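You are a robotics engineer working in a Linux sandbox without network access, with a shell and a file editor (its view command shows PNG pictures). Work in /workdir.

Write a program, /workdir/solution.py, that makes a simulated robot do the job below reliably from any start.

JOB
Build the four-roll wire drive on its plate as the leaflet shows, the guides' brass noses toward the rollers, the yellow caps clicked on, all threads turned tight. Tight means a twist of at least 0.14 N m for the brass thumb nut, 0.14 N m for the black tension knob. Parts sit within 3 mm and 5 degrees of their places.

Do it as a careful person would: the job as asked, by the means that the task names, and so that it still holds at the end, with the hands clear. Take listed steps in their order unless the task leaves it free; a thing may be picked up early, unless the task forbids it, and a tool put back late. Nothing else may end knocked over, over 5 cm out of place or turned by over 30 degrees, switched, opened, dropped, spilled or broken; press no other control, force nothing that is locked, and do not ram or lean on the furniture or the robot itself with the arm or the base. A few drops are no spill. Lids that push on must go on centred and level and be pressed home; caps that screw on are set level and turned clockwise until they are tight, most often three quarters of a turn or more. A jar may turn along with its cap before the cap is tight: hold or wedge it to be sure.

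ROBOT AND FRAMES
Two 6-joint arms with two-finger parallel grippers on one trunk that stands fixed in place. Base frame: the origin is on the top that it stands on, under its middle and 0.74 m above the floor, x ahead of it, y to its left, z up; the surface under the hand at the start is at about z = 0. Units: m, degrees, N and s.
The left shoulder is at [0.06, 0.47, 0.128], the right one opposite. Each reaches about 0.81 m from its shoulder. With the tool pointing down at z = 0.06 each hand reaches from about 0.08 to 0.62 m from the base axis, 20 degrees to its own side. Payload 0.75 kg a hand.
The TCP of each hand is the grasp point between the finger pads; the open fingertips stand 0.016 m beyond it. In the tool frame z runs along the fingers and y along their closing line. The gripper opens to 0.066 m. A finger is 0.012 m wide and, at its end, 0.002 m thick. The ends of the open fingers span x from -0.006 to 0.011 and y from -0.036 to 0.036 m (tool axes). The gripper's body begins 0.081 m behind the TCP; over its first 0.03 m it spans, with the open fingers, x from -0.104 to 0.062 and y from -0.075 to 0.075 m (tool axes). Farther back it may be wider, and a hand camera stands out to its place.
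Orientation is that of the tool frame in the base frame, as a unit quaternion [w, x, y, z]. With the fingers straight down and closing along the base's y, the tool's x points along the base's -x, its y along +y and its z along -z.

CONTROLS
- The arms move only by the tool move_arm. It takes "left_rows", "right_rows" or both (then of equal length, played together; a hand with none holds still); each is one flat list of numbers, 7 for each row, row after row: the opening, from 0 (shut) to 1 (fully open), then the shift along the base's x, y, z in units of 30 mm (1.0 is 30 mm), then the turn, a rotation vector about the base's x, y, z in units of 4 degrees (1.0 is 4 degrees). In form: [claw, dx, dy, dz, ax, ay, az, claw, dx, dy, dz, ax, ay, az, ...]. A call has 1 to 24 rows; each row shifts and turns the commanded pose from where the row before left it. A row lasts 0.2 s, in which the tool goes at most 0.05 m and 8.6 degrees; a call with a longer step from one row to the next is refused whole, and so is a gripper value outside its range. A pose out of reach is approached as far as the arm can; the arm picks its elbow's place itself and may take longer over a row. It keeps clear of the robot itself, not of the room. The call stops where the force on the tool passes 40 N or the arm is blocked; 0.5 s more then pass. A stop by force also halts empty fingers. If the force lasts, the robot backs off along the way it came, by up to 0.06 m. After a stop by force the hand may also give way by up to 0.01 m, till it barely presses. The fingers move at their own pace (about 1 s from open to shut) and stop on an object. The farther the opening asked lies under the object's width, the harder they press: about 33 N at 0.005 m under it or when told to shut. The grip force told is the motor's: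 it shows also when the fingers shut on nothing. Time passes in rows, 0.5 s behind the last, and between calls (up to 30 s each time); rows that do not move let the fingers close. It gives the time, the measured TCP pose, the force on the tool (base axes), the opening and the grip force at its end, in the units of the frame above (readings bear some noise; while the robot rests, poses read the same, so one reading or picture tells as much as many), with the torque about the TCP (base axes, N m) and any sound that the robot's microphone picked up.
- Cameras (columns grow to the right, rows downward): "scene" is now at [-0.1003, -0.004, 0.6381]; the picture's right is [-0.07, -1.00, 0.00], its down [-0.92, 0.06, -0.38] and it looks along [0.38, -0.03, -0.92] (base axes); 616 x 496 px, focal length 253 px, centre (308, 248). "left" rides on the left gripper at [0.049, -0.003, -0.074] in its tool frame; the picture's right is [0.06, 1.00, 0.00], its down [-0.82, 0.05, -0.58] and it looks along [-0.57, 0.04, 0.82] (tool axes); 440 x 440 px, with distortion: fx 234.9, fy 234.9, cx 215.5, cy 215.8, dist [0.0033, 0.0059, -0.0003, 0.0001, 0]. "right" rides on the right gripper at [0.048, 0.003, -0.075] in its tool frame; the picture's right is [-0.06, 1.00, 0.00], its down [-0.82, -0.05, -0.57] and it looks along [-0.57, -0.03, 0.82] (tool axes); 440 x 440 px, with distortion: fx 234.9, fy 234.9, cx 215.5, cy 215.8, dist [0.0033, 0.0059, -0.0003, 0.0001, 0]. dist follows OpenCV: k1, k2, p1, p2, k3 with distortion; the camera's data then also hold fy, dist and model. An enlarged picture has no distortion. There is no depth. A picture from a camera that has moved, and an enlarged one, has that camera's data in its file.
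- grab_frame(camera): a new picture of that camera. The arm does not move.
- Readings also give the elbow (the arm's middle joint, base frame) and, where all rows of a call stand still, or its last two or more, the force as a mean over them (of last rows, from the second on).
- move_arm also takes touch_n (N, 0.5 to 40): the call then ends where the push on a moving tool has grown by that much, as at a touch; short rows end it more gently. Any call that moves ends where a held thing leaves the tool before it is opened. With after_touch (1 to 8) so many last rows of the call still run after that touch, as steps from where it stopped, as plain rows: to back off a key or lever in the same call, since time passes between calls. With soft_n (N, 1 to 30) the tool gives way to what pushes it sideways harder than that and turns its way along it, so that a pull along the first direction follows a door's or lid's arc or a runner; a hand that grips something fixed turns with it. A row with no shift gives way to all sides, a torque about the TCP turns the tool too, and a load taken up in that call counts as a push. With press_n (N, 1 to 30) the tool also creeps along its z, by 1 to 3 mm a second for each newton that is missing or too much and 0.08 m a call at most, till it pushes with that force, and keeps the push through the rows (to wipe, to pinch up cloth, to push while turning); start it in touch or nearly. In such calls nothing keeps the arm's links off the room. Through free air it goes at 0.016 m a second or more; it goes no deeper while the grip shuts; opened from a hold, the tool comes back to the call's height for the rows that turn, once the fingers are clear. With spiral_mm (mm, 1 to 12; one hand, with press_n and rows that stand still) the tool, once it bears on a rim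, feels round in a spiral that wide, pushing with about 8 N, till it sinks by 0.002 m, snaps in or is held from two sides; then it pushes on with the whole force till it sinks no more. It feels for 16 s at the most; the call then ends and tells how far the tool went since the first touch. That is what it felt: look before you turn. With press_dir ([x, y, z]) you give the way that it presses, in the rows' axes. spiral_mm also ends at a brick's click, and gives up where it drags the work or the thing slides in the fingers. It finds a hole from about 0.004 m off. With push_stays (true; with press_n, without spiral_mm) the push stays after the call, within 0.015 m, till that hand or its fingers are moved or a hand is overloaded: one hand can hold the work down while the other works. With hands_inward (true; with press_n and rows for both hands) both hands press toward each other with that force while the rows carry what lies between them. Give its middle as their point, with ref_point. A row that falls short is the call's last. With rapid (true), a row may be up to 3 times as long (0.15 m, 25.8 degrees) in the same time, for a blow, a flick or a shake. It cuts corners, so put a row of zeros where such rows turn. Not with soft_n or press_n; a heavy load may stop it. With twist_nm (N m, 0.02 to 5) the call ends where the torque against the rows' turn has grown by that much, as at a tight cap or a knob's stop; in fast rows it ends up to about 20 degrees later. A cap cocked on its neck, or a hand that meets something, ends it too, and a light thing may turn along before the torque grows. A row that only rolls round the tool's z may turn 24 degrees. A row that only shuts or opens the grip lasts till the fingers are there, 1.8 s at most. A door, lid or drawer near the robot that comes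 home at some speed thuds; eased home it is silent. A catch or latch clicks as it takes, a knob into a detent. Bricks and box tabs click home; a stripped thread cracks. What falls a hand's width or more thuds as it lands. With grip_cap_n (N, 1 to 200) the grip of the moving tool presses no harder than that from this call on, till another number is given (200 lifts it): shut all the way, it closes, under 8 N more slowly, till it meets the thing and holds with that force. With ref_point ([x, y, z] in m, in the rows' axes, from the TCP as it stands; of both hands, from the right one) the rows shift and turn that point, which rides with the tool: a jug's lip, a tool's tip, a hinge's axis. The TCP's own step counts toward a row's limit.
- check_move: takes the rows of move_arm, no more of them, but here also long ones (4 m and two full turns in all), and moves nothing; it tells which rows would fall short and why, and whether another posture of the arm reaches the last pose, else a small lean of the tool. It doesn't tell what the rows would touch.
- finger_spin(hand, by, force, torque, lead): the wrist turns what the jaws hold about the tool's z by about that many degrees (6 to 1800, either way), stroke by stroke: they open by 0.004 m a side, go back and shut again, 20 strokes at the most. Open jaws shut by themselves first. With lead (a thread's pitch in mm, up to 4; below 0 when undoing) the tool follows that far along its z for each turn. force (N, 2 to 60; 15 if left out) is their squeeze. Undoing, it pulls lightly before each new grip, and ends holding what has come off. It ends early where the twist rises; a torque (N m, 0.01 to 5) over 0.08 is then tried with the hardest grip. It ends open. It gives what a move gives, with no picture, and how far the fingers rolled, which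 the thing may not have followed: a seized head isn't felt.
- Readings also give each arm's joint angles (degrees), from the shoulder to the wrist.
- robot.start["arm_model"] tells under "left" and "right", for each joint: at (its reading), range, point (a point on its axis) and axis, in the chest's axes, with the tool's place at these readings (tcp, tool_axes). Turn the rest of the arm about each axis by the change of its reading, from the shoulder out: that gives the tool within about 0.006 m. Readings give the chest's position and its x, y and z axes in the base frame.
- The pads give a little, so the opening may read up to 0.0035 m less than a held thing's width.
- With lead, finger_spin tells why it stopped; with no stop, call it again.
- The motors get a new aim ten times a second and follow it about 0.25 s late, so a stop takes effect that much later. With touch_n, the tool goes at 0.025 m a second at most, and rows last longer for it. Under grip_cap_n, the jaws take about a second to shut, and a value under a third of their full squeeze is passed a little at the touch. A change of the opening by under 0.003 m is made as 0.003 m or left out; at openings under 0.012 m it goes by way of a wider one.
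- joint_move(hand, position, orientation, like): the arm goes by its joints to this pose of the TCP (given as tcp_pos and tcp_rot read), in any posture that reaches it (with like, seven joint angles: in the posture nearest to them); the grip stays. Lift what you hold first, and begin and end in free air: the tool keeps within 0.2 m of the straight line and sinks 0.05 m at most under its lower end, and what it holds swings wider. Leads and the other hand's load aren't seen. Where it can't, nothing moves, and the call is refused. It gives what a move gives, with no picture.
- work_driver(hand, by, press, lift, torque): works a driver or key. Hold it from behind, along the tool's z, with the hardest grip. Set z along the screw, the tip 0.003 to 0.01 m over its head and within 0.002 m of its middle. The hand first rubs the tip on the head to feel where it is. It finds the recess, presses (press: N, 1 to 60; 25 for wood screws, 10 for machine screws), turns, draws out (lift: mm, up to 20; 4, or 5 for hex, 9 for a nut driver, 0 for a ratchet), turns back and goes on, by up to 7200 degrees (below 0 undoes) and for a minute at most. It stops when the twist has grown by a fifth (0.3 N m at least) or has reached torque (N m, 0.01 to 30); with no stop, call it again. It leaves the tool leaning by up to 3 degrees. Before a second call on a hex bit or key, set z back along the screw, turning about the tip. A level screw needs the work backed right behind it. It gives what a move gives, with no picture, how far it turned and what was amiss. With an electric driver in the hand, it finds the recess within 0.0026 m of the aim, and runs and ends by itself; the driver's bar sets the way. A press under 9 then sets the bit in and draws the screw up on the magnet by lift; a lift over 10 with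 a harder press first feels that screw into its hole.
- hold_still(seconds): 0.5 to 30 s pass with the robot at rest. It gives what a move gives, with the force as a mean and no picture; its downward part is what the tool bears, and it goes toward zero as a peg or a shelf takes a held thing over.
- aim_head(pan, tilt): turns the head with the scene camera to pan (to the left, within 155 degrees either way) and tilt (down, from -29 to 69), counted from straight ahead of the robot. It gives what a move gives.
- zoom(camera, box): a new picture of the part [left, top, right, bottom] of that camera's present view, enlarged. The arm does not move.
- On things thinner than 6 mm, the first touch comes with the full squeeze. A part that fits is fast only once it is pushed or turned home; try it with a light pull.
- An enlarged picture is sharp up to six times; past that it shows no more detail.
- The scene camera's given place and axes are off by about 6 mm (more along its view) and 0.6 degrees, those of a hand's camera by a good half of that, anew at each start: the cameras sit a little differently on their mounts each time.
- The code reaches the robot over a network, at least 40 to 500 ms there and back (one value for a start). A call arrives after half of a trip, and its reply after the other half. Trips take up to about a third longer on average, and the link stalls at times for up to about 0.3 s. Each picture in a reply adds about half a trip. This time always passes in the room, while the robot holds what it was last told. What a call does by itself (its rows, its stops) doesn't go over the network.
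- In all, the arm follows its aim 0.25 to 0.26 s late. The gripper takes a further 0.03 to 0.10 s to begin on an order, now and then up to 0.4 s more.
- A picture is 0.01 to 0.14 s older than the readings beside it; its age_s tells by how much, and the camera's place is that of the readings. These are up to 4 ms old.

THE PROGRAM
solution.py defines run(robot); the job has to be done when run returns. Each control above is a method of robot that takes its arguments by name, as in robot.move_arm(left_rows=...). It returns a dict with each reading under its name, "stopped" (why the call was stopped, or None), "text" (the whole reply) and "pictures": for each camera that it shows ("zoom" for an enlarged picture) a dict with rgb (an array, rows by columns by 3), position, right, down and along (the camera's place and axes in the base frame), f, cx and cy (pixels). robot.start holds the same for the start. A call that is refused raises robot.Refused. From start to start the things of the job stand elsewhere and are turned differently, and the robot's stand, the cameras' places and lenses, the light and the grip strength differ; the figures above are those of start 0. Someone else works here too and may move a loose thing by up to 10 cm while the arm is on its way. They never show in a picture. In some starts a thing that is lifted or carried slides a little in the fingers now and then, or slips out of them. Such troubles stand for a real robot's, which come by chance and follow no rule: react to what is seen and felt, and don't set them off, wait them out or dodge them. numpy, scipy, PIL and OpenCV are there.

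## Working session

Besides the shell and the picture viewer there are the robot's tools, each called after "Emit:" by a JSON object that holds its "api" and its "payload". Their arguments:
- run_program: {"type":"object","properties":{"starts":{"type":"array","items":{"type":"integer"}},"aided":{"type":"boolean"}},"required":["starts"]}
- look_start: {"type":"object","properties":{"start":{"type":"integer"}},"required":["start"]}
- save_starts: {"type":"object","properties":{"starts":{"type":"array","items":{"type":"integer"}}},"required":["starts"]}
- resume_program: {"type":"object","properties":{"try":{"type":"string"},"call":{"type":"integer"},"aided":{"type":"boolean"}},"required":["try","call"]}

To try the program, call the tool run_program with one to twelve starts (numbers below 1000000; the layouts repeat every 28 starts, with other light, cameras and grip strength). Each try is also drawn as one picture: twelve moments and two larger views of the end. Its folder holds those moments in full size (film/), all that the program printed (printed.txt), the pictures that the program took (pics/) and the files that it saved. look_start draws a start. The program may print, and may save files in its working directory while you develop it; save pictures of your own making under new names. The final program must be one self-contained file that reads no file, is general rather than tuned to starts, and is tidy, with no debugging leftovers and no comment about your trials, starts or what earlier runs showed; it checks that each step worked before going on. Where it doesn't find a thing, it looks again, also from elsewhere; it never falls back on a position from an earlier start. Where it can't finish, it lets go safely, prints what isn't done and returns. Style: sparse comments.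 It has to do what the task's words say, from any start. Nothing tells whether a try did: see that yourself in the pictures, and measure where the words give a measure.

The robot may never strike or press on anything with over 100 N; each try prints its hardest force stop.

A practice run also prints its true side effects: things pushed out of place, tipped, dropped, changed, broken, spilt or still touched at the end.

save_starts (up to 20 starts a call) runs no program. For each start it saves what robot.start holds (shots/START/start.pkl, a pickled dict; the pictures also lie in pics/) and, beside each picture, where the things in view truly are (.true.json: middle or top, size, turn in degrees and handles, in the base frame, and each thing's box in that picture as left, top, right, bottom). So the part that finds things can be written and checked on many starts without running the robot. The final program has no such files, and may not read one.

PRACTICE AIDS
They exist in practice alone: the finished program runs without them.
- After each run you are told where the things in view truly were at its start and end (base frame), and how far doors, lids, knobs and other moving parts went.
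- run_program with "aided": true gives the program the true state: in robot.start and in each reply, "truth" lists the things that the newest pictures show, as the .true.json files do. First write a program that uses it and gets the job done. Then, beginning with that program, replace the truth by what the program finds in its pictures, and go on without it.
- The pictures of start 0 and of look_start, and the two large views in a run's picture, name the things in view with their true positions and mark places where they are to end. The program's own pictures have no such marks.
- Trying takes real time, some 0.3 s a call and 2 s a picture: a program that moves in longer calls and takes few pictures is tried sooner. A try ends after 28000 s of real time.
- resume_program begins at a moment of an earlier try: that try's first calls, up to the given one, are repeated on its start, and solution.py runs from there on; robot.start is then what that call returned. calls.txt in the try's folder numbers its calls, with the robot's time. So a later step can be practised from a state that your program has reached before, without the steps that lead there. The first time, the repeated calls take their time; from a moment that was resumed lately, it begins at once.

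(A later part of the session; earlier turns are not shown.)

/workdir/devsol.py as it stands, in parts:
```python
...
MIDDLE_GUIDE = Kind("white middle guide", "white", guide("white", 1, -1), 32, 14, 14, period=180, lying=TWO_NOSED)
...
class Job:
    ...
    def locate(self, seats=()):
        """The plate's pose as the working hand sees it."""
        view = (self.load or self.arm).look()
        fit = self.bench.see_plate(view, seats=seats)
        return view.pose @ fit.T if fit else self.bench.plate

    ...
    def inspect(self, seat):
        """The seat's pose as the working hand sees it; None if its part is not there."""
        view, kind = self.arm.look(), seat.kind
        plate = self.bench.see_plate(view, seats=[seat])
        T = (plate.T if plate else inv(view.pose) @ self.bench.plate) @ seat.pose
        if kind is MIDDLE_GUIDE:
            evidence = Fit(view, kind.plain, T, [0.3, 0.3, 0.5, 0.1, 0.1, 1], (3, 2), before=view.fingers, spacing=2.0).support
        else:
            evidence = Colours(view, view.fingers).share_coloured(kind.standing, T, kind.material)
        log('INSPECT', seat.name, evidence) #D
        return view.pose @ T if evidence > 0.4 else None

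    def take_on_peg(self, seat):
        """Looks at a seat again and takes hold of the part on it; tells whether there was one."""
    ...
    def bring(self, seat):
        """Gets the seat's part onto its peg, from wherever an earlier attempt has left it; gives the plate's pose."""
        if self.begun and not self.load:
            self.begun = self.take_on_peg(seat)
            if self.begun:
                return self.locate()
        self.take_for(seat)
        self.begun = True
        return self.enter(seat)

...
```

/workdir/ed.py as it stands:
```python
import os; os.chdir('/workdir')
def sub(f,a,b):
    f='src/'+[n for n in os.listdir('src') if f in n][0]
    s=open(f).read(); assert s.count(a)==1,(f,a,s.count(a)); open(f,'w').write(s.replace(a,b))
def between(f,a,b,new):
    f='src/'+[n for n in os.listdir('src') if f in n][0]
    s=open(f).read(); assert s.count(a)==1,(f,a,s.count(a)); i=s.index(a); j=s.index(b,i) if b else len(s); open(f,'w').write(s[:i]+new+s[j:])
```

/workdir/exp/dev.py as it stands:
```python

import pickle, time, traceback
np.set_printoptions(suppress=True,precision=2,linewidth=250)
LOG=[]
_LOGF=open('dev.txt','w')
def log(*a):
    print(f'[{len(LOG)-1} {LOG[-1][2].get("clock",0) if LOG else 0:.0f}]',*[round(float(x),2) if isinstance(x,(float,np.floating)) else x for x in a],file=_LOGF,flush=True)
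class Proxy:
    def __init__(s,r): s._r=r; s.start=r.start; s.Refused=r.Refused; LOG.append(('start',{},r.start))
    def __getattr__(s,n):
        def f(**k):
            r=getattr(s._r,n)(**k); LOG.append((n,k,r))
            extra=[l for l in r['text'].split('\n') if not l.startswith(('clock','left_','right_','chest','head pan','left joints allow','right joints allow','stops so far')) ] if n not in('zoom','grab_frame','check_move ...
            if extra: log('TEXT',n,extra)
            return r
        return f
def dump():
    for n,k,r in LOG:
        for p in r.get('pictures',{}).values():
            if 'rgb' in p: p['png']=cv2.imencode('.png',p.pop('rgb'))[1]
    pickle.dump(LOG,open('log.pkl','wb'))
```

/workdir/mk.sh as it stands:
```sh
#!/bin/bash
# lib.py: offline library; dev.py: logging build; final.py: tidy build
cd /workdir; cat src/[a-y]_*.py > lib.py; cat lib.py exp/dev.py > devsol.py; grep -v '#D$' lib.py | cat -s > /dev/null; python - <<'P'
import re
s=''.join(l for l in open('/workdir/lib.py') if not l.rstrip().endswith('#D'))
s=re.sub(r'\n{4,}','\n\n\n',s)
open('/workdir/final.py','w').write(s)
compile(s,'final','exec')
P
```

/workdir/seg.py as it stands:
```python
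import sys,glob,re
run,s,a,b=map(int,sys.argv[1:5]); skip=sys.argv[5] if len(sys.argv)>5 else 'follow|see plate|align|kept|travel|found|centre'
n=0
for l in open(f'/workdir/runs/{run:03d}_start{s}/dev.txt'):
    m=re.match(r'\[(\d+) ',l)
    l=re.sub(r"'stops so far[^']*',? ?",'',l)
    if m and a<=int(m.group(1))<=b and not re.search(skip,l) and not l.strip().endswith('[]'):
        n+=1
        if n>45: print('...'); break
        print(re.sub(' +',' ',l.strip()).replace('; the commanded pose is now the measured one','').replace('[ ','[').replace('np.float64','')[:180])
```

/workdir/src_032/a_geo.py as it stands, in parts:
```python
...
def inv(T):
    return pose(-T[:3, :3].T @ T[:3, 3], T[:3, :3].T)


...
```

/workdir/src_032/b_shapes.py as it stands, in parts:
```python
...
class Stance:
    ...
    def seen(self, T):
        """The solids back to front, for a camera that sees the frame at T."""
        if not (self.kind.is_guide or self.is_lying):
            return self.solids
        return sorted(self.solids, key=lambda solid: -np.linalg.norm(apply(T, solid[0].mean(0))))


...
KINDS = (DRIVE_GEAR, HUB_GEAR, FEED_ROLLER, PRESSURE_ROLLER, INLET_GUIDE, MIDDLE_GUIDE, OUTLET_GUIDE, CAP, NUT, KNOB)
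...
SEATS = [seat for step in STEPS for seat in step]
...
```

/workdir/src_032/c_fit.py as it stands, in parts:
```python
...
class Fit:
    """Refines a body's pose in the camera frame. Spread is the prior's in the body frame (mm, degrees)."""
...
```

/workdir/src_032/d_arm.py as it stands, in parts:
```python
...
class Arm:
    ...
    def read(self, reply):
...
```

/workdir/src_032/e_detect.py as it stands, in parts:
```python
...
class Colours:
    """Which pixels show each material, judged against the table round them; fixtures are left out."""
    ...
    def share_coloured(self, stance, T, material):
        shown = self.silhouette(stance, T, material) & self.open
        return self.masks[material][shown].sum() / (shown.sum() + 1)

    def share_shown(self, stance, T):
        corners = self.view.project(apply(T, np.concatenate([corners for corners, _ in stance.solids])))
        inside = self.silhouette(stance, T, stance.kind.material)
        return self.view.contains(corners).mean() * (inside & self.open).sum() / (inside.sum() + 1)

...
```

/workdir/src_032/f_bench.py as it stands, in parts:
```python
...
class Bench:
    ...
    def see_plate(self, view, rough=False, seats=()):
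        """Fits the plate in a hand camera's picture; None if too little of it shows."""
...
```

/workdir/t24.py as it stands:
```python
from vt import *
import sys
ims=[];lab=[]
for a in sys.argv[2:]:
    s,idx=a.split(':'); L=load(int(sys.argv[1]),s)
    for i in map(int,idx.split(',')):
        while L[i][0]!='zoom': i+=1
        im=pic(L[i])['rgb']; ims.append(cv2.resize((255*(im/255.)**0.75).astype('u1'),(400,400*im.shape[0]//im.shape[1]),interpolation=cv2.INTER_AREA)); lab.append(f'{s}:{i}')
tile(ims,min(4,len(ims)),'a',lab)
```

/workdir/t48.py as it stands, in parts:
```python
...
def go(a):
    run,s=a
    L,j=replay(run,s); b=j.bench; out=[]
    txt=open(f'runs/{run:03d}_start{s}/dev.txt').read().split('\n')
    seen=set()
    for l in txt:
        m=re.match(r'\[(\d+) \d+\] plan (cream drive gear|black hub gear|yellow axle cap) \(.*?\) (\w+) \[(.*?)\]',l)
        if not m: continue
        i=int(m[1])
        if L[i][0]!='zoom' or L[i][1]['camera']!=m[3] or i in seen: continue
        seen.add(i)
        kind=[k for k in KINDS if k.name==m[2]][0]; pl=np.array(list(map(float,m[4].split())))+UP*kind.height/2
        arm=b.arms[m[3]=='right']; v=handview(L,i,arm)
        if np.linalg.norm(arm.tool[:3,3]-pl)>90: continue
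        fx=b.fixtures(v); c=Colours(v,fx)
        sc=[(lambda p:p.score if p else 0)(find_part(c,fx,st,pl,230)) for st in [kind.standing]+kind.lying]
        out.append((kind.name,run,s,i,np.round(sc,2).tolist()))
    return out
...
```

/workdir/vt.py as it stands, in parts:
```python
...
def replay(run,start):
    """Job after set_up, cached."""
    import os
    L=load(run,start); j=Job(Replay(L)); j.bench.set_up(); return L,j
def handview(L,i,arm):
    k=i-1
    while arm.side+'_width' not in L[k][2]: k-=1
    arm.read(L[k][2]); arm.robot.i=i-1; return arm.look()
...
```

```bash
cd /workdir && python seg.py 32 30 376 440 'travel|found|see plate|align|centre' | grep -v -E '^\[(38[2-9]|39|40[0-9]|4[23]).*follow' | cut -c1-220 | head -50; python t24.py 32 30:409,414,418,419
```

```text
[376 580] follow left 17 q [18. -19. 143. -12. 73. -21.] way [-1. 1. 1. -1. -1. 1.] lag [0.34 -0.28 0.01 0.11 0.4 -0.03] dq [0.14 -0.28 -0.06 -0.07 0.03 0.07] err [0.6 -0.33 1. ]
[378 0] plan orange outlet guide (right) left [202.96 461.2 -0.36] pick 0 -20 12.0 30.0
[379 583] TEXT move_arm ["left hand out of reach, approached as far as the arm can: row 4 (row 4: the arm would meet the robot's body; short by 0.004 m and 0.0 degrees)"]
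[379 583] TROUBLE orange outlet guide (right) the left arm did not get there: out of reach
[382 0] plan orange outlet guide (right) left [202.96 461.2 -0.36] pick 0 -30 12.0 30.0
[385 0] plan orange outlet guide (right) left [202.47 461.41 0.07] pick 0 -30 12.0 30.0
[387 0] at part 0.8 0.96 [202.65 461.53 0.53] [0.18 0.12 0.47]
[389 595] gripped 12.5 33.0
[391 0] hold kept 0.0 None
[391 0] hold 1 0.88 294 [-1.24 -0.09 0.03 0.08 2.12 0.33] width 12.5
[394 0] hold kept 0.73 0.88
[394 0] hold 1 0.85 284 [-0.97 -0.14 -0.04 -0.26 1.21 0.07] width 12.5
[404 617] PUSH orange outlet guide (right) [-0.59 0.15 4.7 -0.15 -0.91 -0.29] [0.4 -3.6 -0.2]
[405 0] hold kept 0.82 0.85
[406 0] ENTERED 10 [-0.44 0.02 4.71 -0.07 -0.91 -0.2 ] [0.4 -3.6 -0.2]
[410 0] hold kept 0.81 0.85
[411 0] PRESSED 3 0 [-0.46 -0.34 0.29 -0.06 0.34 -0.11] [-0.2 0.5 0.3]
[413 626] follow left 4 q [71. 23. 88. 12. 43. 152.] way [0. -1. -1. -1. 1. 1.] lag [0.04 1.99 1.17 0.22 -0.24 -0.63] dq [-0. 0.11 0.1 0.08 -0.04 -0.45] err [-0.26 0.34 -1.58]
[414 0] INSPECT orange outlet guide (right) 0.3
[414 0] TROUBLE orange outlet guide (right) the orange outlet guide (right) did not stay in its place
[417 635] follow left 19 q [2. -22. 117. -3. 84. 2.] way [-1. -1. 1. -1. 1. -1.] lag [0.95 1.16 -0.45 0.07 -0.03 1. ] dq [0.71 0.22 -0.56 -0.08 0.18 0.74] err [1.9 -2.78 1.99]
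[419 641] follow right 18 q [68. 19. 87. 2. 76. -20.] way [1. 1. 1. 1. -1. -1.] lag [-0.06 0.35 0.07 0.03 0.27 -0.12] dq [0.11 -0.03 -0.13 0.17 0.08 -0.34] err [-1.19 0.85 0.91]
[420 0] INSPECT orange outlet guide (right) 0.96
[425 648] gripped 12.5 32.7
[426 0] hold kept 0.0 None
[426 0] hold 1 0.81 231 [0.32 -0. -2.7 0.36 1.18 -0.06] width 12.5
[431 0] hold kept 0.8 0.81
[432 0] PRESSED 3 0 [0.48 -0.4 -0.96 -0.08 0.16 0.19] [-0.3 -0.9 1.8]
[435 0] INSPECT orange outlet guide (right) 0.95
[435 0] MOUNTED orange outlet guide (right)
...
```

View /workdir/v/a.png

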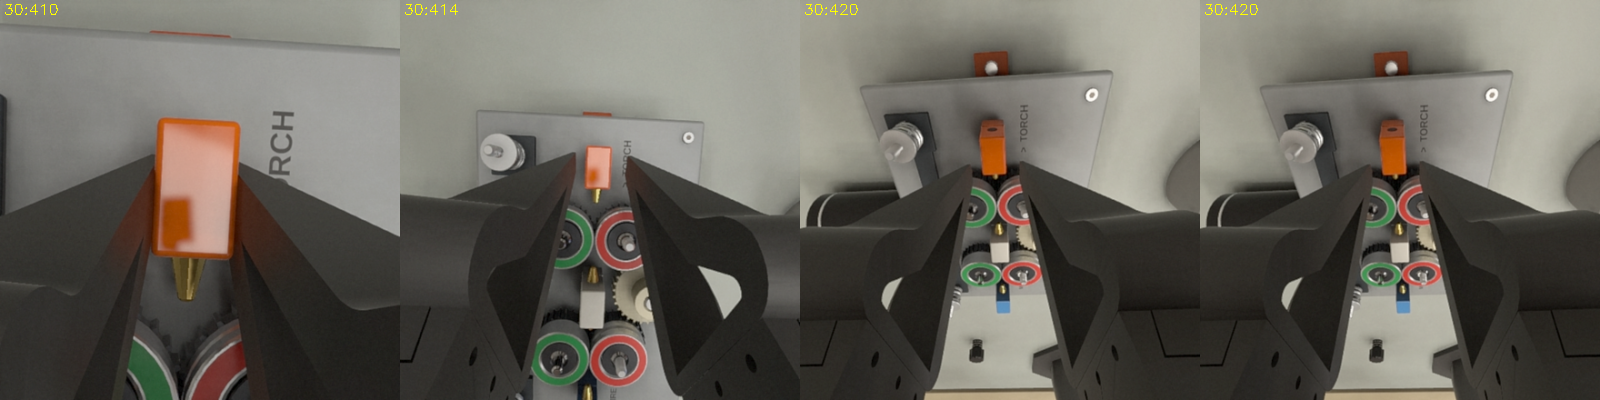

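```bash
cd /workdir && python - <<'P'
import re,glob,numpy as np
from collections import defaultdict
R=defaultdict(list)
for d in sorted(sum((glob.glob(f'runs/{r}_*') for r in ('022','027','030','031','032')),[])):
    for m in re.finditer(r'\[(\d+) .*INSPECT (.*) \(.*\) ([\d.]+)',open(d+'/dev.txt').read()): R[m[2]].append((float(m[3]),d[6:].replace('_start','.'),int(m[1])))
for k,v in R.items(): print(k,len(v),np.median([x[0] for x in v]),sorted(v)[:5])
P
cat > t59.py <<'P'
from vt import *
import re
from multiprocessing import Pool
def go(a):
  run,s=a; L,j=replay(run,s); b=j.bench; R=[]
  txt=open(f'runs/{run:03d}_start{s}/dev.txt').read()
  for m in re.finditer(r'\[(\d+) .*INSPECT (.*\)) ',txt):
    i=int(m[1]); k=[x.name for x in SEATS].index(m[2]); v=handview(L,i,b.arms[L[i][1]['camera']=='right']); b.mounted=SEATS[:k+1]
    pl=b.see_plate(v); P=pl.T if pl else inv(v.pose)@b.plate; c=Colours(v,v.fingers)
    for n in range(k,min(18,k+4)):
        seat=SEATS[n]; T=P@seat.pose
        if n>k and (c.share_shown(seat.kind.standing,T)<0.7 or T[2,3]<60): continue
        f=Fit(v,seat.kind.standing.seen(T),T,[.3,.3,.5,.1,.1,1],(3,2),before=v.fingers,spacing=2.0)
        R.append((seat.kind.name,n==k,f.support,c.share_coloured(seat.kind.standing,T,seat.kind.material)))
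  return R
R=sum(Pool(2).map(go,[(32,s) for s in (24,43,29,30,31,32,33,34)]),[])
for k in KINDS:
  for pos in (True,False):
    v=np.array([r[2:] for r in R if r[0]==k.name and r[1]==pos])
    if len(v): print(k.name,pos,len(v),'sup',np.percentile(v[:,0],[0,10,50,90,100]),'col',np.percentile(v[:,1],[0,10,50,90,100]),'sum',np.percentile(v.sum(1),[0,100]))
P
python t59.py
```

```text
cream drive gear 35 0.99 [(0.95, '22.12', 60), (0.96, '22.6', 55), (0.98, '22.11', 62), (0.98, '31.43', 66), (0.98, '32.31', 64)]
black hub gear 142 0.92 [(0.04, '22.0', 262), (0.07, '31.43', 177), (0.09, '27.11', 116), (0.09, '31.49', 162), (0.61, '27.14', 173)]
red feed roller 69 0.9 [(0.0, '27.0', 218), (0.0, '31.49', 323), (0.0, '32.32', 234), (0.65, '30.20', 264), (0.75, '27.17', 251)]
green pressure roller 66 0.92 [(0.0, '22.7', 301), (0.7, '32.24', 350), (0.75, '31.49', 391), (0.76, '27.18', 267), (0.83, '27.11', 334)]
white middle guide 33 0.8 [(0.08, '31.49', 435), (0.53, '32.32', 352), (0.56, '27.19', 350), (0.64, '22.13', 338), (0.66, '31.27', 350)]
blue inlet guide 33 0.98 [(0.0, '27.14', 371), (0.84, '31.25', 407), (0.85, '22.13', 366), (0.85, '27.19', 375), (0.88, '27.0', 390)]
orange outlet guide 35 0.91 [(0.19, '22.2', 430), (0.3, '32.30', 414), (0.65, '31.26', 500), (0.75, '32.24', 476), (0.86, '32.32', 416)]
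yellow axle cap 63 0.95 [(0.0, '31.43', 982), (0.93, '22.6', 475), (0.94, '22.10', 436), (0.94, '22.12', 438), (0.94, '22.13', 446)]
brass thumb nut 62 0.75 [(0.7, '30.20', 677), (0.72, '22.13', 568), (0.72, '30.22', 657), (0.72, '31.43', 1155), (0.73, '22.12', 555)]
black tension knob 62 0.96 [(0.9, '22.12', 747), (0.94, '27.11', 788), (0.94, '30.20', 753), (0.94, '30.21', 788), (0.94, '30.23', 681)]
cream drive gear True 8 sup [0.44 0.46 0.48 0.52 0.54] col [0.98 0.98 0.99 0.99 1.  ] sum [1.42 1.54]
black hub gear True 32 sup [0.39 0.44 0.54 0.64 0.68] col [0.77 0.86 0.92 0.95 0.96] sum [1.27 1.58]
black hub gear False 47 sup [0.   0.02 0.08 0.16 0.2 ] col [0.01 0.02 0.04 0.11 0.19] sum [0.03 0.29]
red feed roller True 17 sup [0.   0.86 1.   1.   1.  ] col [0.   0.79 0.91 0.95 0.96] sum [0.   1.96]
red feed roller False 32 sup [0.02 0.03 0.05 0.13 0.15] col [0. 0. 0. 0. 0.] sum [0.02 0.15]
green pressure roller True 16 sup [0.77 0.83 0.98 1.   1.  ] col [0.7  0.88 0.91 0.94 0.95] sum [1.63 1.94]
green pressure roller False 41 sup [0.   0.01 0.04 0.1  0.19] col [0. 0. 0. 0. 0.] sum [0.   0.19]
blue inlet guide True 8 sup [0.76 0.78 0.86 0.99 1.  ] col [0.9  0.91 0.99 1.   1.  ] sum [1.76 1.98]
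blue inlet guide False 8 sup [0.   0.   0.01 0.05 0.08] col [0. 0. 0. 0. 0.] sum [0.   0.08]
white middle guide True 8 sup [0.59 0.73 0.81 0.85 0.86] col [0.   0.   0.04 0.68 0.95] sum [0.59 1.74]
white middle guide False 17 sup [0.06 0.07 0.17 0.22 0.24] col [0.   0.   0.   0.   0.15] sum [0.06 0.36]
orange outlet guide True 10 sup [0.66 0.68 0.85 0.97 1.  ] col [0.29 0.7  0.91 0.95 0.96] sum [1.04 1.94]
orange outlet guide False 21 sup [0.   0.   0.04 0.11 0.16] col [0. 0. 0. 0. 0.] sum [0.   0.16]
yellow axle cap True 16 sup [0.5  0.59 0.7  0.83 0.86] col [0.94 0.95 0.95 0.96 0.96] sum [1.46 1.81]
yellow axle cap False 26 sup [0.   0.15 0.29 0.42 0.47] col [0. 0. 0. 0. 0.] sum [0.   0.47]
brass thumb nut True 16 sup [0.18 0.24 0.32 0.47 0.49] col [0.73 0.74 0.75 0.79 0.83] sum [0.98 1.23]
brass thumb nut False 21 sup [0.01 0.01 0.05 0.14 0.27] col [0.   0.   0.   0.02 0.02] sum [0.01 0.29]
black tension knob True 16 sup [0.5  0.52 0.57 0.63 0.68] col [0.94 0.95 0.96 0.97 0.98] sum [1.46 1.62]
black tension knob False 14 sup [0.   0.   0.05 0.12 0.16] col [0.   0.   0.   0.   0.19] sum [0.   0.33]
```

```bash
cd /workdir && python - <<'P'
from ed import *
sub('job','''        if kind is MIDDLE_GUIDE:
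            evidence = Fit(view, kind.plain, T, [0.3, 0.3, 0.5, 0.1, 0.1, 1], (3, 2), before=view.fingers, spacing=2.0).support
''','''        if kind.is_guide:  # glare may wash out the colour of its flat top
            spread = [0.3, 0.3, 0.5, 0.1, 0.1, 1]
            evidence = Fit(view, kind.standing.seen(T), T, spread, (3, 2), before=view.fingers, spacing=2.0).support
''')
sub('job','''        if self.begun and not self.load:
            self.begun = self.take_on_peg(seat)
            if self.begun:
                return self.locate()
''','''        if self.begun and not self.load and self.take_on_peg(seat):
            return self.locate()
''')
P
./mk.sh && cp devsol.py solution.py; df -h /workdir | tail -1; du -sh runs
```

```text
/dev/vda        252G   12G   71G  14% /
9.2G	runs
```

Emit:
{"api": "run_program", "payload": {"starts": [35,36,37,38,39,40,41,42,44,45,46,47]}}

```text
start 35: the program ran to its end; ended at 1340 s after 805 calls; force stops 0; side effects: none; picture: runs/033_start35/film.png
truly, at the start (base frame, m): cream drive gear middle [0.158, 0.128, 0.011], turned 115.0 degrees; black hub gear middle [0.231, 0.286, 0.011], turned -108.0 degrees; red feed roller middle [0.274, -0.077, 0.006], turned -154.0 degrees; black hub gear middle [0.464, 0.266, 0.011], turned 25.0 degrees; red feed roller middle [0.205, -0.008, 0.006], turned 138.0 degrees; black hub gear middle [0.582, 0.387, 0.011], turned 158.0 degrees; green pressure roller middle [0.499, -0.028, 0.006], turned -171.0 degrees; black hub gear middle [0.356, 0.526, 0.011], turned -36.0 degrees; green pressure roller middle [0.425, -0.147, 0.006], turned -170.0 degrees; blue inlet guide middle [0.234, 0.413, 0.016], turned -15.0 degrees; white middle guide middle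 [0.307, 0.443, 0.016], turned -70.0 degrees; orange outlet guide middle [0.442, 0.384, 0.016], turned -163.0 degrees; brass thumb nut middle [0.224, 0.061, 0.015], turned 34.0 degrees; brass thumb nut middle [0.204, -0.26, 0.015], turned -112.0 degrees; yellow axle cap middle [0.349, -0.039, 0.007], turned -143.0 degrees; yellow axle cap middle [0.485, 0.047, 0.007], turned 170.0 degrees
truly, at the end (base frame, m): cream drive gear middle [0.278, 0.12, 0.055], turned 131.0 degrees; black hub gear middle [0.296, 0.158, 0.055], turned -154.0 degrees; red feed roller middle [0.296, 0.082, 0.06], turned -137.0 degrees; black hub gear middle [0.334, 0.082, 0.055], turned 33.0 degrees; red feed roller middle [0.296, 0.158, 0.06], turned -72.0 degrees; black hub gear middle [0.334, 0.158, 0.055], turned 52.0 degrees; green pressure roller middle [0.333, 0.159, 0.06], turned -127.0 degrees; black hub gear middle [0.296, 0.082, 0.055], turned -95.0 degrees; green pressure roller middle [0.334, 0.082, 0.06], turned 132.0 degrees; blue inlet guide middle [0.315, 0.196, 0.058], turned -90.0 degrees; white middle guide middle [0.315, 0.12, 0.058], turned -90.0 degrees; orange outlet guide middle [0.315, 0.044, 0.058], turned -90.0 degrees; brass thumb nut middle [0.296, 0.158, 0.081], turned -20.0 degrees; brass thumb nut middle [0.296, 0.082, 0.081], turned -48.0 degrees; yellow axle cap middle [0.334, 0.082, 0.073], turned -38.0 degrees; yellow axle cap middle [0.334, 0.158, 0.073], turned 170.0 degrees
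The wire drive is built.

start 36: the program ran to its end; ended at 1232 s after 804 calls; force stops 0; side effects: none; picture: runs/033_start36/film.png
truly, at the start (base frame, m): cream drive gear middle [0.268, 0.455, 0.011], turned 81.0 degrees; black hub gear middle [0.425, 0.154, 0.011], turned 151.0 degrees; red feed roller middle [0.445, -0.036, 0.006], turned 108.0 degrees; black hub gear middle [0.153, 0.232, 0.011], turned 85.0 degrees; red feed roller middle [0.247, -0.178, 0.006], turned 84.0 degrees; black hub gear middle [0.274, 0.264, 0.011], turned -98.0 degrees; green pressure roller middle [0.475, -0.292, 0.006], turned 118.0 degrees; black hub gear middle [0.339, 0.217, 0.011], turned 62.0 degrees; green pressure roller middle [0.164, 0.009, 0.006], turned 106.0 degrees; blue inlet guide middle [0.36, 0.282, 0.016], turned 29.0 degrees; white middle guide middle [0.456, 0.348, 0.016], turned 116.0 degrees; orange outlet guide middle [0.197, 0.347, 0.016], turned 95.0 degrees; brass thumb nut middle [0.336, -0.136, 0.015], turned 179.0 degrees; brass thumb nut middle [0.39, -0.095, 0.015], turned -82.0 degrees; yellow axle cap middle [0.503, -0.094, 0.007], turned -155.0 degrees; yellow axle cap middle [0.258, -0.3, 0.007], turned 4.0 degrees
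truly, at the end (base frame, m): cream drive gear middle [0.278, 0.07, 0.055], turned 22.0 degrees; black hub gear middle [0.334, 0.032, 0.055], turned 121.0 degrees; red feed roller middle [0.296, 0.032, 0.06], turned -132.0 degrees; black hub gear middle [0.296, 0.032, 0.055], turned 115.0 degrees; red feed roller middle [0.296, 0.108, 0.06], turned 27.0 degrees; black hub gear middle [0.296, 0.108, 0.055], turned -143.0 degrees; green pressure roller middle [0.334, 0.033, 0.06], turned 119.0 degrees; black hub gear middle [0.334, 0.108, 0.055], turned 123.0 degrees; green pressure roller middle [0.333, 0.108, 0.06], turned 71.0 degrees; blue inlet guide middle [0.315, 0.146, 0.058], turned -90.0 degrees; white middle guide middle [0.315, 0.07, 0.058], turned 90.0 degrees; orange outlet guide middle [0.315, -0.006, 0.058], turned -90.0 degrees; brass thumb nut middle [0.296, 0.108, 0.081], turned -105.0 degrees; brass thumb nut middle [0.296, 0.032, 0.081], turned -75.0 degrees; yellow axle cap middle [0.334, 0.032, 0.073], turned -170.0 degrees; yellow axle cap middle [0.334, 0.108, 0.073], turned -25.0 degrees
The wire drive is built.

start 37: the program ran to its end; ended at 1272 s after 809 calls; force stops 0; side effects: none; picture: runs/033_start37/film.png
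truly, at the start (base frame, m): cream drive gear middle [0.202, -0.085, 0.011], turned 62.0 degrees; black hub gear middle [0.07, 0.295, 0.011], turned 90.0 degrees; red feed roller middle [0.273, -0.168, 0.006], turned 81.0 degrees; black hub gear middle [0.389, 0.231, 0.011], turned 48.0 degrees; red feed roller middle [0.446, -0.281, 0.006], turned -12.0 degrees; black hub gear middle [0.51, 0.187, 0.011], turned -2.0 degrees; green pressure roller middle [0.449, -0.034, 0.006], turned 14.0 degrees; green pressure roller middle [0.135, -0.209, 0.006], turned 144.0 degrees; blue inlet guide middle [0.25, 0.471, 0.016], turned 55.0 degrees; white middle guide middle [0.581, 0.262, 0.016], turned 67.0 degrees; orange outlet guide middle [0.184, 0.064, 0.016], turned -105.0 degrees; brass thumb nut middle [0.298, -0.321, 0.015], turned -104.0 degrees; brass thumb nut middle [0.514, -0.099, 0.015], turned -21.0 degrees; yellow axle cap middle [0.224, 0.118, 0.007], turned 56.0 degrees; yellow axle cap middle [0.36, -0.207, 0.007], turned 87.0 degrees; black tension knob middle [0.344, 0.318, 0.016], turned -65.0 degrees
truly, at the end (base frame, m): cream drive gear middle [0.278, 0.07, 0.055], turned 76.0 degrees; black hub gear middle [0.334, 0.032, 0.055], turned 148.0 degrees; red feed roller middle [0.296, 0.032, 0.06], turned 170.0 degrees; black hub gear middle [0.296, 0.108, 0.055], turned 18.0 degrees; red feed roller middle [0.295, 0.108, 0.06], turned -42.0 degrees; black hub gear middle [0.334, 0.108, 0.055], turned 41.0 degrees; green pressure roller middle [0.334, 0.032, 0.06], turned -47.0 degrees; black hub gear middle [0.296, 0.032, 0.055], turned 38.0 degrees; green pressure roller middle [0.334, 0.108, 0.06], turned -146.0 degrees; blue inlet guide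 middle [0.315, 0.146, 0.058], turned -90.0 degrees; white middle guide middle [0.315, 0.07, 0.058], turned -90.0 degrees; orange outlet guide middle [0.315, -0.006, 0.058], turned -90.0 degrees; brass thumb nut middle [0.296, 0.108, 0.081], turned -20.0 degrees; brass thumb nut middle [0.296, 0.032, 0.081], turned -50.0 degrees; yellow axle cap middle [0.334, 0.108, 0.073], turned -170.0 degrees; yellow axle cap middle [0.334, 0.032, 0.073], turned 102.0 degrees
The wire drive is built.

start 38: the program ran to its end; ended at 1437 s after 872 calls; force stops 0; side effects: none; picture: runs/033_start38/film.png
truly, at the start (base frame, m): cream drive gear middle [0.051, 0.201, 0.011], turned 66.0 degrees; black hub gear middle [0.309, 0.201, 0.011], turned 5.0 degrees; red feed roller middle [0.336, -0.324, 0.006], turned -33.0 degrees; black hub gear middle [0.124, -0.011, 0.011], turned 133.0 degrees; red feed roller middle [0.2, -0.288, 0.006], turned 174.0 degrees; black hub gear middle [0.459, 0.176, 0.011], turned -31.0 degrees; green pressure roller middle [0.227, -0.16, 0.006], turned -100.0 degrees; black hub gear middle [0.405, 0.078, 0.011], turned 43.0 degrees; green pressure roller middle [0.15, -0.148, 0.006], turned -69.0 degrees; blue inlet guide middle [0.103, 0.335, 0.016], turned 20.0 degrees; white middle guide middle [0.401, 0.288, 0.016], turned -47.0 degrees; orange outlet guide middle [0.118, 0.141, 0.016], turned 23.0 degrees; brass thumb nut middle [0.184, -0.345, 0.015], turned 116.0 degrees; brass thumb nut middle [0.264, -0.242, 0.015], turned -36.0 degrees; yellow axle cap middle [0.499, -0.288, 0.007], turned -80.0 degrees; yellow axle cap middle [0.259, -0.297, 0.007], turned 102.0 degrees
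truly, at the end (base frame, m): cream drive gear middle [0.228, 0.02, 0.055], turned 95.0 degrees; black hub gear middle [0.246, 0.058, 0.055], turned -42.0 degrees; red feed roller middle [0.246, 0.058, 0.06], turned -32.0 degrees; black hub gear middle [0.284, -0.018, 0.055], turned 133.0 degrees; red feed roller middle [0.246, -0.017, 0.06], turned -81.0 degrees; black hub gear middle [0.246, -0.018, 0.055], turned 2.0 degrees; green pressure roller middle [0.284, 0.059, 0.06], turned -130.0 degrees; black hub gear middle [0.284, 0.058, 0.055], turned 106.0 degrees; green pressure roller middle [0.284, -0.018, 0.06], turned -113.0 degrees; blue inlet guide middle [0.265, 0.095, 0.058], turned -90.0 degrees; white middle guide middle [0.265, 0.02, 0.058], turned -90.0 degrees; orange outlet guide middle [0.265, -0.055, 0.058], turned -90.0 degrees; brass thumb nut middle [0.246, -0.018, 0.081], turned 138.0 degrees; brass thumb nut middle [0.246, 0.058, 0.081], turned -2.0 degrees; yellow axle cap middle [0.284, 0.058, 0.073], turned -19.0 degrees; yellow axle cap middle [0.284, -0.018, 0.073], turned 118.0 degrees
The wire drive is built.

start 39: the program ran to its end; ended at 1596 s after 858 calls; force stops 0; side effects: none; picture: runs/033_start39/film.png
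truly, at the start (base frame, m): cream drive gear middle [0.152, 0.093, 0.011], turned -151.0 degrees; black hub gear middle [0.433, 0.095, 0.011], turned -168.0 degrees; red feed roller middle [0.313, -0.376, 0.006], turned 171.0 degrees; black hub gear middle [0.138, 0.213, 0.011], turned -65.0 degrees; red feed roller middle [0.299, -0.241, 0.006], turned 84.0 degrees; black hub gear middle [0.379, 0.018, 0.011], turned 45.0 degrees; green pressure roller middle [0.383, -0.156, 0.006], turned 19.0 degrees; black hub gear middle [0.314, 0.109, 0.011], turned -122.0 degrees; green pressure roller middle [0.177, -0.031, 0.006], turned -36.0 degrees; blue inlet guide middle [0.293, 0.37, 0.016], turned -138.0 degrees; white middle guide middle [0.233, 0.277, 0.016], turned 111.0 degrees; orange outlet guide middle [0.219, 0.088, 0.016], turned 169.0 degrees; brass thumb nut middle [0.456, -0.136, 0.015], turned 44.0 degrees; brass thumb nut middle [0.326, -0.318, 0.015], turned 5.0 degrees; yellow axle cap middle [0.428, -0.363, 0.007], turned -31.0 degrees; yellow axle cap middle [0.1, -0.155, 0.007], turned -84.0 degrees
truly, at the end (base frame, m): cream drive gear middle [0.228, -0.08, 0.055], turned -166.0 degrees; black hub gear middle [0.246, -0.118, 0.055], turned -165.0 degrees; red feed roller middle [0.246, -0.042, 0.06], turned 170.0 degrees; black hub gear middle [0.284, -0.042, 0.055], turned -17.0 degrees; red feed roller middle [0.246, -0.118, 0.06], turned 144.0 degrees; black hub gear middle [0.284, -0.118, 0.055], turned -104.0 degrees; green pressure roller middle [0.284, -0.042, 0.06], turned 94.0 degrees; black hub gear middle [0.246, -0.042, 0.055], turned -152.0 degrees; green pressure roller middle [0.284, -0.119, 0.06], turned 166.0 degrees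; blue inlet guide middle [0.265, -0.004, 0.058], turned -90.0 degrees; white middle guide middle [0.265, -0.08, 0.058], turned 90.0 degrees; orange outlet guide middle [0.265, -0.155, 0.058], turned -90.0 degrees; brass thumb nut middle [0.246, -0.118, 0.081], turned 16.0 degrees; brass thumb nut middle [0.246, -0.042, 0.081], turned 36.0 degrees; yellow axle cap middle [0.284, -0.042, 0.073], turned 14.0 degrees; yellow axle cap middle [0.284, -0.118, 0.073], turned -83.0 degrees
The wire drive is built.

start 40: the program ran to its end; ended at 1355 s after 810 calls; force stops 0; side effects: none; picture: runs/033_start40/film.png
truly, at the start (base frame, m): cream drive gear middle [0.154, 0.023, 0.011], turned -38.0 degrees; black hub gear middle [0.378, -0.006, 0.011], turned -101.0 degrees; red feed roller middle [0.333, -0.439, 0.006], turned -37.0 degrees; black hub gear middle [0.374, 0.172, 0.011], turned -145.0 degrees; red feed roller middle [0.461, -0.281, 0.006], turned -109.0 degrees; black hub gear middle [0.303, 0.111, 0.011], turned -94.0 degrees; green pressure roller middle [0.23, -0.421, 0.006], turned 57.0 degrees; black hub gear middle [0.267, 0.271, 0.011], turned 170.0 degrees; green pressure roller middle [0.106, -0.071, 0.006], turned 73.0 degrees; blue inlet guide middle [0.196, 0.092, 0.016], turned 30.0 degrees; white middle guide middle [0.158, 0.167, 0.016], turned 141.0 degrees; orange outlet guide middle [0.084, 0.132, 0.016], turned -84.0 degrees; brass thumb nut middle [0.275, -0.298, 0.015], turned -117.0 degrees; brass thumb nut middle [0.046, -0.349, 0.015], turned 24.0 degrees; yellow axle cap middle [0.469, -0.466, 0.007], turned -114.0 degrees; yellow axle cap middle [0.062, -0.164, 0.007], turned 14.0 degrees
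truly, at the end (base frame, m): cream drive gear middle [0.228, -0.08, 0.055], turned 7.0 degrees; black hub gear middle [0.246, -0.118, 0.055], turned -43.0 degrees; red feed roller middle [0.246, -0.042, 0.06], turned -7.0 degrees; black hub gear middle [0.246, -0.042, 0.055], turned 169.0 degrees; red feed roller middle [0.246, -0.118, 0.06], turned -47.0 degrees; black hub gear middle [0.284, -0.042, 0.055], turned -65.0 degrees; green pressure roller middle [0.284, -0.042, 0.06], turned 72.0 degrees; black hub gear middle [0.284, -0.118, 0.055], turned -147.0 degrees; green pressure roller middle [0.284, -0.118, 0.06], turned 43.0 degrees; blue inlet guide middle [0.265, -0.005, 0.058], turned -90.0 degrees; white middle guide middle [0.265, -0.08, 0.058], turned 90.0 degrees; orange outlet guide middle [0.265, -0.156, 0.058], turned -90.0 degrees; brass thumb nut middle [0.246, -0.042, 0.081], turned -99.0 degrees; brass thumb nut middle [0.246, -0.118, 0.081], turned -6.0 degrees; yellow axle cap middle [0.284, -0.042, 0.073], turned -54.0 degrees; yellow axle cap middle [0.284, -0.118, 0.073], turned 14.0 degrees
The wire drive is built.

start 41: the program ran to its end; ended at 1295 s after 813 calls; force stops 0; side effects: none; picture: runs/033_start41/film.png
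truly, at the start (base frame, m): cream drive gear middle [0.108, -0.048, 0.011], turned -173.0 degrees; black hub gear middle [0.384, 0.27, 0.011], turned 69.0 degrees; red feed roller middle [0.158, -0.268, 0.006], turned 110.0 degrees; black hub gear middle [0.341, 0.392, 0.011], turned 156.0 degrees; red feed roller middle [0.429, -0.321, 0.006], turned 50.0 degrees; black hub gear middle [0.472, 0.384, 0.011], turned -55.0 degrees; green pressure roller middle [0.159, 0.024, 0.006], turned -65.0 degrees; black hub gear middle [0.534, 0.259, 0.011], turned -134.0 degrees; green pressure roller middle [0.334, -0.271, 0.006], turned -128.0 degrees; blue inlet guide middle [0.191, 0.384, 0.016], turned 169.0 degrees; white middle guide middle [0.305, 0.203, 0.016], turned -176.0 degrees; orange outlet guide middle [0.503, 0.116, 0.016], turned 161.0 degrees; brass thumb nut middle [0.218, -0.232, 0.015], turned -121.0 degrees; brass thumb nut middle [0.194, -0.044, 0.015], turned 135.0 degrees; yellow axle cap middle [0.493, -0.073, 0.007], turned -25.0 degrees; yellow axle cap middle [0.351, -0.118, 0.007], turned 59.0 degrees
truly, at the end (base frame, m): cream drive gear middle [0.278, 0.02, 0.055], turned -171.0 degrees; black hub gear middle [0.296, 0.058, 0.055], turned 11.0 degrees; red feed roller middle [0.297, -0.018, 0.06], turned -161.0 degrees; black hub gear middle [0.334, 0.058, 0.055], turned 132.0 degrees; red feed roller middle [0.296, 0.058, 0.06], turned 69.0 degrees; black hub gear middle [0.296, -0.018, 0.055], turned -101.0 degrees; green pressure roller middle [0.335, 0.058, 0.06], turned -18.0 degrees; black hub gear middle [0.334, -0.018, 0.055], turned 166.0 degrees; green pressure roller middle [0.334, -0.018, 0.06], turned -132.0 degrees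; blue inlet guide middle [0.315, 0.095, 0.058], turned -90.0 degrees; white middle guide middle [0.315, 0.02, 0.058], turned 90.0 degrees; orange outlet guide middle [0.315, -0.056, 0.058], turned -90.0 degrees; brass thumb nut middle [0.296, -0.018, 0.081], turned -117.0 degrees; brass thumb nut middle [0.296, 0.058, 0.081], turned 169.0 degrees; yellow axle cap middle [0.334, 0.058, 0.073], turned -11.0 degrees; yellow axle cap middle [0.334, -0.018, 0.074], turned 29.0 degrees
The wire drive is built.

start 42: the program ran to its end; ended at 1474 s after 836 calls; force stops 0; side effects: none; picture: runs/033_start42/film.png
truly, at the start (base frame, m): cream drive gear middle [0.224, 0.28, 0.011], turned 82.0 degrees; black hub gear middle [0.338, 0.1, 0.011], turned 165.0 degrees; red feed roller middle [0.129, -0.103, 0.006], turned 3.0 degrees; black hub gear middle [0.15, 0.2, 0.011], turned 146.0 degrees; red feed roller middle [0.391, -0.428, 0.006], turned 61.0 degrees; black hub gear middle [0.381, -0.124, 0.011], turned 171.0 degrees; green pressure roller middle [0.213, -0.343, 0.006], turned 101.0 degrees; black hub gear middle [0.029, 0.328, 0.011], turned -148.0 degrees; green pressure roller middle [0.315, -0.244, 0.006], turned 20.0 degrees; blue inlet guide middle [0.27, 0.117, 0.016], turned 13.0 degrees; white middle guide middle [0.324, 0.365, 0.016], turned 156.0 degrees; orange outlet guide middle [0.127, 0.059, 0.016], turned 0.0 degrees; brass thumb nut middle [0.0, -0.254, 0.015], turned -82.0 degrees; brass thumb nut middle [0.414, -0.258, 0.015], turned 78.0 degrees; yellow axle cap middle [0.123, -0.006, 0.007], turned -121.0 degrees; yellow axle cap middle [0.302, -0.353, 0.007], turned 83.0 degrees
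truly, at the end (base frame, m): cream drive gear middle [0.178, -0.03, 0.055], turned 53.0 degrees; black hub gear middle [0.196, -0.068, 0.055], turned -179.0 degrees; red feed roller middle [0.196, -0.068, 0.06], turned -79.0 degrees; black hub gear middle [0.234, 0.008, 0.055], turned -172.0 degrees; red feed roller middle [0.196, 0.008, 0.06], turned 92.0 degrees; black hub gear middle [0.196, 0.008, 0.055], turned 155.0 degrees; green pressure roller middle [0.234, -0.068, 0.06], turned 85.0 degrees; black hub gear middle [0.234, -0.068, 0.055], turned -12.0 degrees; green pressure roller middle [0.234, 0.009, 0.06], turned 5.0 degrees; blue inlet guide middle [0.215, 0.045, 0.058], turned -90.0 degrees; white middle guide middle [0.215, -0.03, 0.058], turned 90.0 degrees; orange outlet guide middle [0.215, -0.105, 0.058], turned -90.0 degrees; brass thumb nut middle [0.196, -0.068, 0.081], turned -107.0 degrees; brass thumb nut middle [0.196, 0.008, 0.081], turned 127.0 degrees; yellow axle cap middle [0.234, -0.068, 0.073], turned -61.0 degrees; yellow axle cap middle [0.234, 0.008, 0.073], turned 128.0 degrees
The wire drive is built.

start 44: the program ran to its end; ended at 1121 s after 752 calls; force stops 0; side effects: none; picture: runs/033_start44/film.png
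truly, at the start (base frame, m): cream drive gear middle [0.334, 0.338, 0.011], turned -143.0 degrees; black hub gear middle [0.24, 0.201, 0.011], turned -73.0 degrees; red feed roller middle [0.352, -0.211, 0.006], turned 113.0 degrees; black hub gear middle [0.184, 0.297, 0.011], turned 156.0 degrees; red feed roller middle [0.43, -0.341, 0.006], turned -79.0 degrees; black hub gear middle [0.114, 0.115, 0.011], turned 92.0 degrees; green pressure roller middle [0.424, 0.025, 0.006], turned -175.0 degrees; black hub gear middle [0.12, 0.202, 0.011], turned -52.0 degrees; green pressure roller middle [0.176, -0.147, 0.006], turned -166.0 degrees; blue inlet guide middle [0.397, 0.187, 0.016], turned 37.0 degrees; white middle guide middle [0.335, 0.253, 0.016], turned -97.0 degrees; orange outlet guide middle [0.478, 0.197, 0.016], turned -25.0 degrees; brass thumb nut middle [0.212, -0.474, 0.015], turned 116.0 degrees; brass thumb nut middle [0.276, -0.421, 0.015], turned -4.0 degrees; yellow axle cap middle [0.43, 0.082, 0.007], turned -38.0 degrees; yellow axle cap middle [0.139, -0.206, 0.007], turned -116.0 degrees
truly, at the end (base frame, m): cream drive gear middle [0.228, -0.03, 0.055], turned 171.0 degrees; black hub gear middle [0.246, 0.008, 0.055], turned -103.0 degrees; red feed roller middle [0.246, -0.067, 0.06], turned -128.0 degrees; black hub gear middle [0.284, -0.068, 0.055], turned -175.0 degrees; red feed roller middle [0.246, 0.008, 0.06], turned -64.0 degrees; black hub gear middle [0.246, -0.068, 0.055], turned 107.0 degrees; green pressure roller middle [0.284, -0.069, 0.06], turned -115.0 degrees; black hub gear middle [0.284, 0.008, 0.055], turned -9.0 degrees; green pressure roller middle [0.284, 0.009, 0.06], turned -166.0 degrees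; blue inlet guide middle [0.265, 0.046, 0.058], turned -90.0 degrees; white middle guide middle [0.265, -0.03, 0.058], turned -90.0 degrees; orange outlet guide middle [0.265, -0.106, 0.058], turned -90.0 degrees; brass thumb nut middle [0.246, -0.068, 0.081], turned 176.0 degrees; brass thumb nut middle [0.246, 0.008, 0.081], turned 56.0 degrees; yellow axle cap middle [0.284, -0.068, 0.073], turned -53.0 degrees; yellow axle cap middle [0.284, 0.008, 0.073], turned -132.0 degrees
The wire drive is built.

start 45: the program ran to its end; ended at 1473 s after 839 calls; force stops 0; side effects: none; picture: runs/033_start45/film.png
truly, at the start (base frame, m): cream drive gear middle [0.462, 0.244, 0.011], turned 70.0 degrees; black hub gear middle [0.484, 0.397, 0.011], turned 124.0 degrees; red feed roller middle [0.196, -0.311, 0.006], turned -8.0 degrees; black hub gear middle [0.148, 0.218, 0.011], turned -144.0 degrees; red feed roller middle [0.159, 0.077, 0.006], turned -25.0 degrees; black hub gear middle [0.291, 0.403, 0.011], turned 33.0 degrees; green pressure roller middle [0.23, -0.108, 0.006], turned 167.0 degrees; black hub gear middle [0.325, 0.238, 0.011], turned -7.0 degrees; green pressure roller middle [0.441, 0.137, 0.006], turned 4.0 degrees; blue inlet guide middle [0.225, 0.501, 0.016], turned -15.0 degrees; white middle guide middle [0.205, 0.142, 0.016], turned -121.0 degrees; orange outlet guide middle [0.36, 0.36, 0.016], turned 104.0 degrees; brass thumb nut middle [0.503, -0.349, 0.015], turned -166.0 degrees; brass thumb nut middle [0.406, -0.321, 0.015], turned 5.0 degrees; yellow axle cap middle [0.215, -0.042, 0.007], turned -109.0 degrees; yellow axle cap middle [0.466, -0.177, 0.007], turned 165.0 degrees
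truly, at the end (base frame, m): cream drive gear middle [0.278, 0.07, 0.055], turned 41.0 degrees; black hub gear middle [0.296, 0.108, 0.055], turned 49.0 degrees; red feed roller middle [0.296, 0.033, 0.06], turned 98.0 degrees; black hub gear middle [0.334, 0.108, 0.055], turned -126.0 degrees; red feed roller middle [0.296, 0.108, 0.06], turned 81.0 degrees; black hub gear middle [0.334, 0.032, 0.055], turned 18.0 degrees; green pressure roller middle [0.334, 0.108, 0.06], turned -148.0 degrees; black hub gear middle [0.296, 0.032, 0.055], turned -6.0 degrees; green pressure roller middle [0.333, 0.032, 0.06], turned 65.0 degrees; blue inlet guide middle [0.315, 0.146, 0.058], turned -90.0 degrees; white middle guide middle [0.315, 0.07, 0.058], turned -90.0 degrees; orange outlet guide middle [0.315, -0.006, 0.058], turned -90.0 degrees; brass thumb nut middle [0.296, 0.032, 0.081], turned -132.0 degrees; brass thumb nut middle [0.296, 0.108, 0.081], turned 88.0 degrees; yellow axle cap middle [0.334, 0.108, 0.073], turned -18.0 degrees; yellow axle cap middle [0.334, 0.032, 0.073], turned -164.0 degrees
The wire drive is built.

start 46: the program ran to its end; ended at 1449 s after 637 calls; force stops 0; side effects: none; picture: runs/033_start46/film.png
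truly, at the start (base frame, m): cream drive gear middle [0.395, 0.421, 0.011], turned 151.0 degrees; black hub gear middle [0.378, 0.223, 0.011], turned -80.0 degrees; red feed roller middle [0.095, 0.079, 0.006], turned -51.0 degrees; black hub gear middle [0.372, 0.092, 0.011], turned 2.0 degrees; red feed roller middle [0.419, -0.186, 0.006], turned -178.0 degrees; black hub gear middle [0.154, 0.198, 0.011], turned 82.0 degrees; green pressure roller middle [0.308, -0.304, 0.006], turned 120.0 degrees; black hub gear middle [0.382, 0.34, 0.011], turned 60.0 degrees; green pressure roller middle [0.338, -0.127, 0.006], turned -169.0 degrees; blue inlet guide middle [0.33, 0.189, 0.016], turned 71.0 degrees; white middle guide middle [0.322, 0.355, 0.016], turned 124.0 degrees; orange outlet guide middle [0.227, 0.18, 0.016], turned -112.0 degrees; brass thumb nut middle [0.151, -0.31, 0.015], turned 13.0 degrees; brass thumb nut middle [0.15, -0.185, 0.015], turned 66.0 degrees; yellow axle cap middle [0.431, 0.089, 0.007], turned -175.0 degrees; yellow axle cap middle [0.332, -0.207, 0.007], turned -30.0 degrees
truly, at the end (base frame, m): cream drive gear middle [0.228, 0.02, 0.055], turned 90.0 degrees; black hub gear middle [0.246, -0.018, 0.055], turned -86.0 degrees; red feed roller middle [0.095, 0.079, 0.006], turned -51.0 degrees; black hub gear middle [0.37, 0.107, 0.015], turned 6.0 degrees; red feed roller middle [0.419, -0.186, 0.006], turned -178.0 degrees; black hub gear middle [0.284, 0.058, 0.055], turned 127.0 degrees; green pressure roller middle [0.308, -0.304, 0.006], turned 120.0 degrees; black hub gear middle [0.246, 0.058, 0.055], turned 1.0 degrees; green pressure roller middle [0.338, -0.127, 0.006], turned -169.0 degrees; blue inlet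 guide middle [0.33, 0.189, 0.016], turned 71.0 degrees; white middle guide middle [0.322, 0.355, 0.016], turned 124.0 degrees; orange outlet guide middle [0.227, 0.18, 0.016], turned -112.0 degrees; brass thumb nut middle [0.151, -0.31, 0.015], turned 13.0 degrees; brass thumb nut middle [0.15, -0.185, 0.015], turned 66.0 degrees; yellow axle cap middle [0.431, 0.089, 0.007], turned -175.0 degrees; yellow axle cap middle [0.332, -0.207, 0.007], turned -30.0 degrees
Stopped: no black hub gear was found within reach. Not done: black hub gear (rear right), red feed roller (front left), red feed roller (front right), green pressure roller (rear left), green pressure roller (rear right), white middle guide (middle), blue inlet guide (left), orange outlet guide (right), yellow axle cap (rear left), yellow axle cap (rear right), brass thumb nut (front left), brass thumb nut (front right), black tension knob (left), black tension knob (right).

start 47: the program ran to its end; ended at 1169 s after 762 calls; force stops 0; side effects: none; picture: runs/033_start47/film.png
truly, at the start (base frame, m): cream drive gear middle [0.231, 0.38, 0.011], turned -82.0 degrees; black hub gear middle [0.428, 0.138, 0.011], turned 22.0 degrees; red feed roller middle [0.298, -0.119, 0.006], turned -118.0 degrees; black hub gear middle [0.066, 0.208, 0.011], turned -93.0 degrees; red feed roller middle [0.154, -0.22, 0.006], turned -52.0 degrees; black hub gear middle [0.45, 0.377, 0.011], turned -141.0 degrees; green pressure roller middle [0.215, 0.102, 0.006], turned 98.0 degrees; black hub gear middle [0.356, 0.476, 0.011], turned -52.0 degrees; green pressure roller middle [0.232, -0.365, 0.006], turned -77.0 degrees; blue inlet guide middle [0.166, 0.186, 0.016], turned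 126.0 degrees; white middle guide middle [0.47, 0.503, 0.016], turned 126.0 degrees; orange outlet guide middle [0.322, 0.426, 0.016], turned -7.0 degrees; brass thumb nut middle [0.375, -0.275, 0.015], turned -32.0 degrees; brass thumb nut middle [0.377, -0.147, 0.015], turned 165.0 degrees; yellow axle cap middle [0.192, -0.068, 0.007], turned 133.0 degrees; yellow axle cap middle [0.032, -0.182, 0.007], turned -146.0 degrees
truly, at the end (base frame, m): cream drive gear middle [0.278, 0.07, 0.055], turned -112.0 degrees; black hub gear middle [0.334, 0.032, 0.055], turned -51.0 degrees; red feed roller middle [0.296, 0.108, 0.06], turned -179.0 degrees; black hub gear middle [0.334, 0.108, 0.055], turned -33.0 degrees; red feed roller middle [0.296, 0.033, 0.06], turned 23.0 degrees; black hub gear middle [0.296, 0.108, 0.055], turned 144.0 degrees; green pressure roller middle [0.334, 0.108, 0.06], turned 69.0 degrees; black hub gear middle [0.296, 0.032, 0.055], turned -94.0 degrees; green pressure roller middle [0.334, 0.032, 0.06], turned -76.0 degrees; blue inlet guide middle [0.315, 0.145, 0.058], turned -90.0 degrees; white middle guide middle [0.315, 0.07, 0.058], turned 90.0 degrees; orange outlet guide middle [0.315, -0.005, 0.058], turned -90.0 degrees; brass thumb nut middle [0.296, 0.108, 0.081], turned 59.0 degrees; brass thumb nut middle [0.296, 0.032, 0.081], turned 180.0 degrees; yellow axle cap middle [0.334, 0.032, 0.073], turned 115.0 degrees; yellow axle cap middle [0.334, 0.108, 0.073], turned -100.0 degrees
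The wire drive is built.
```

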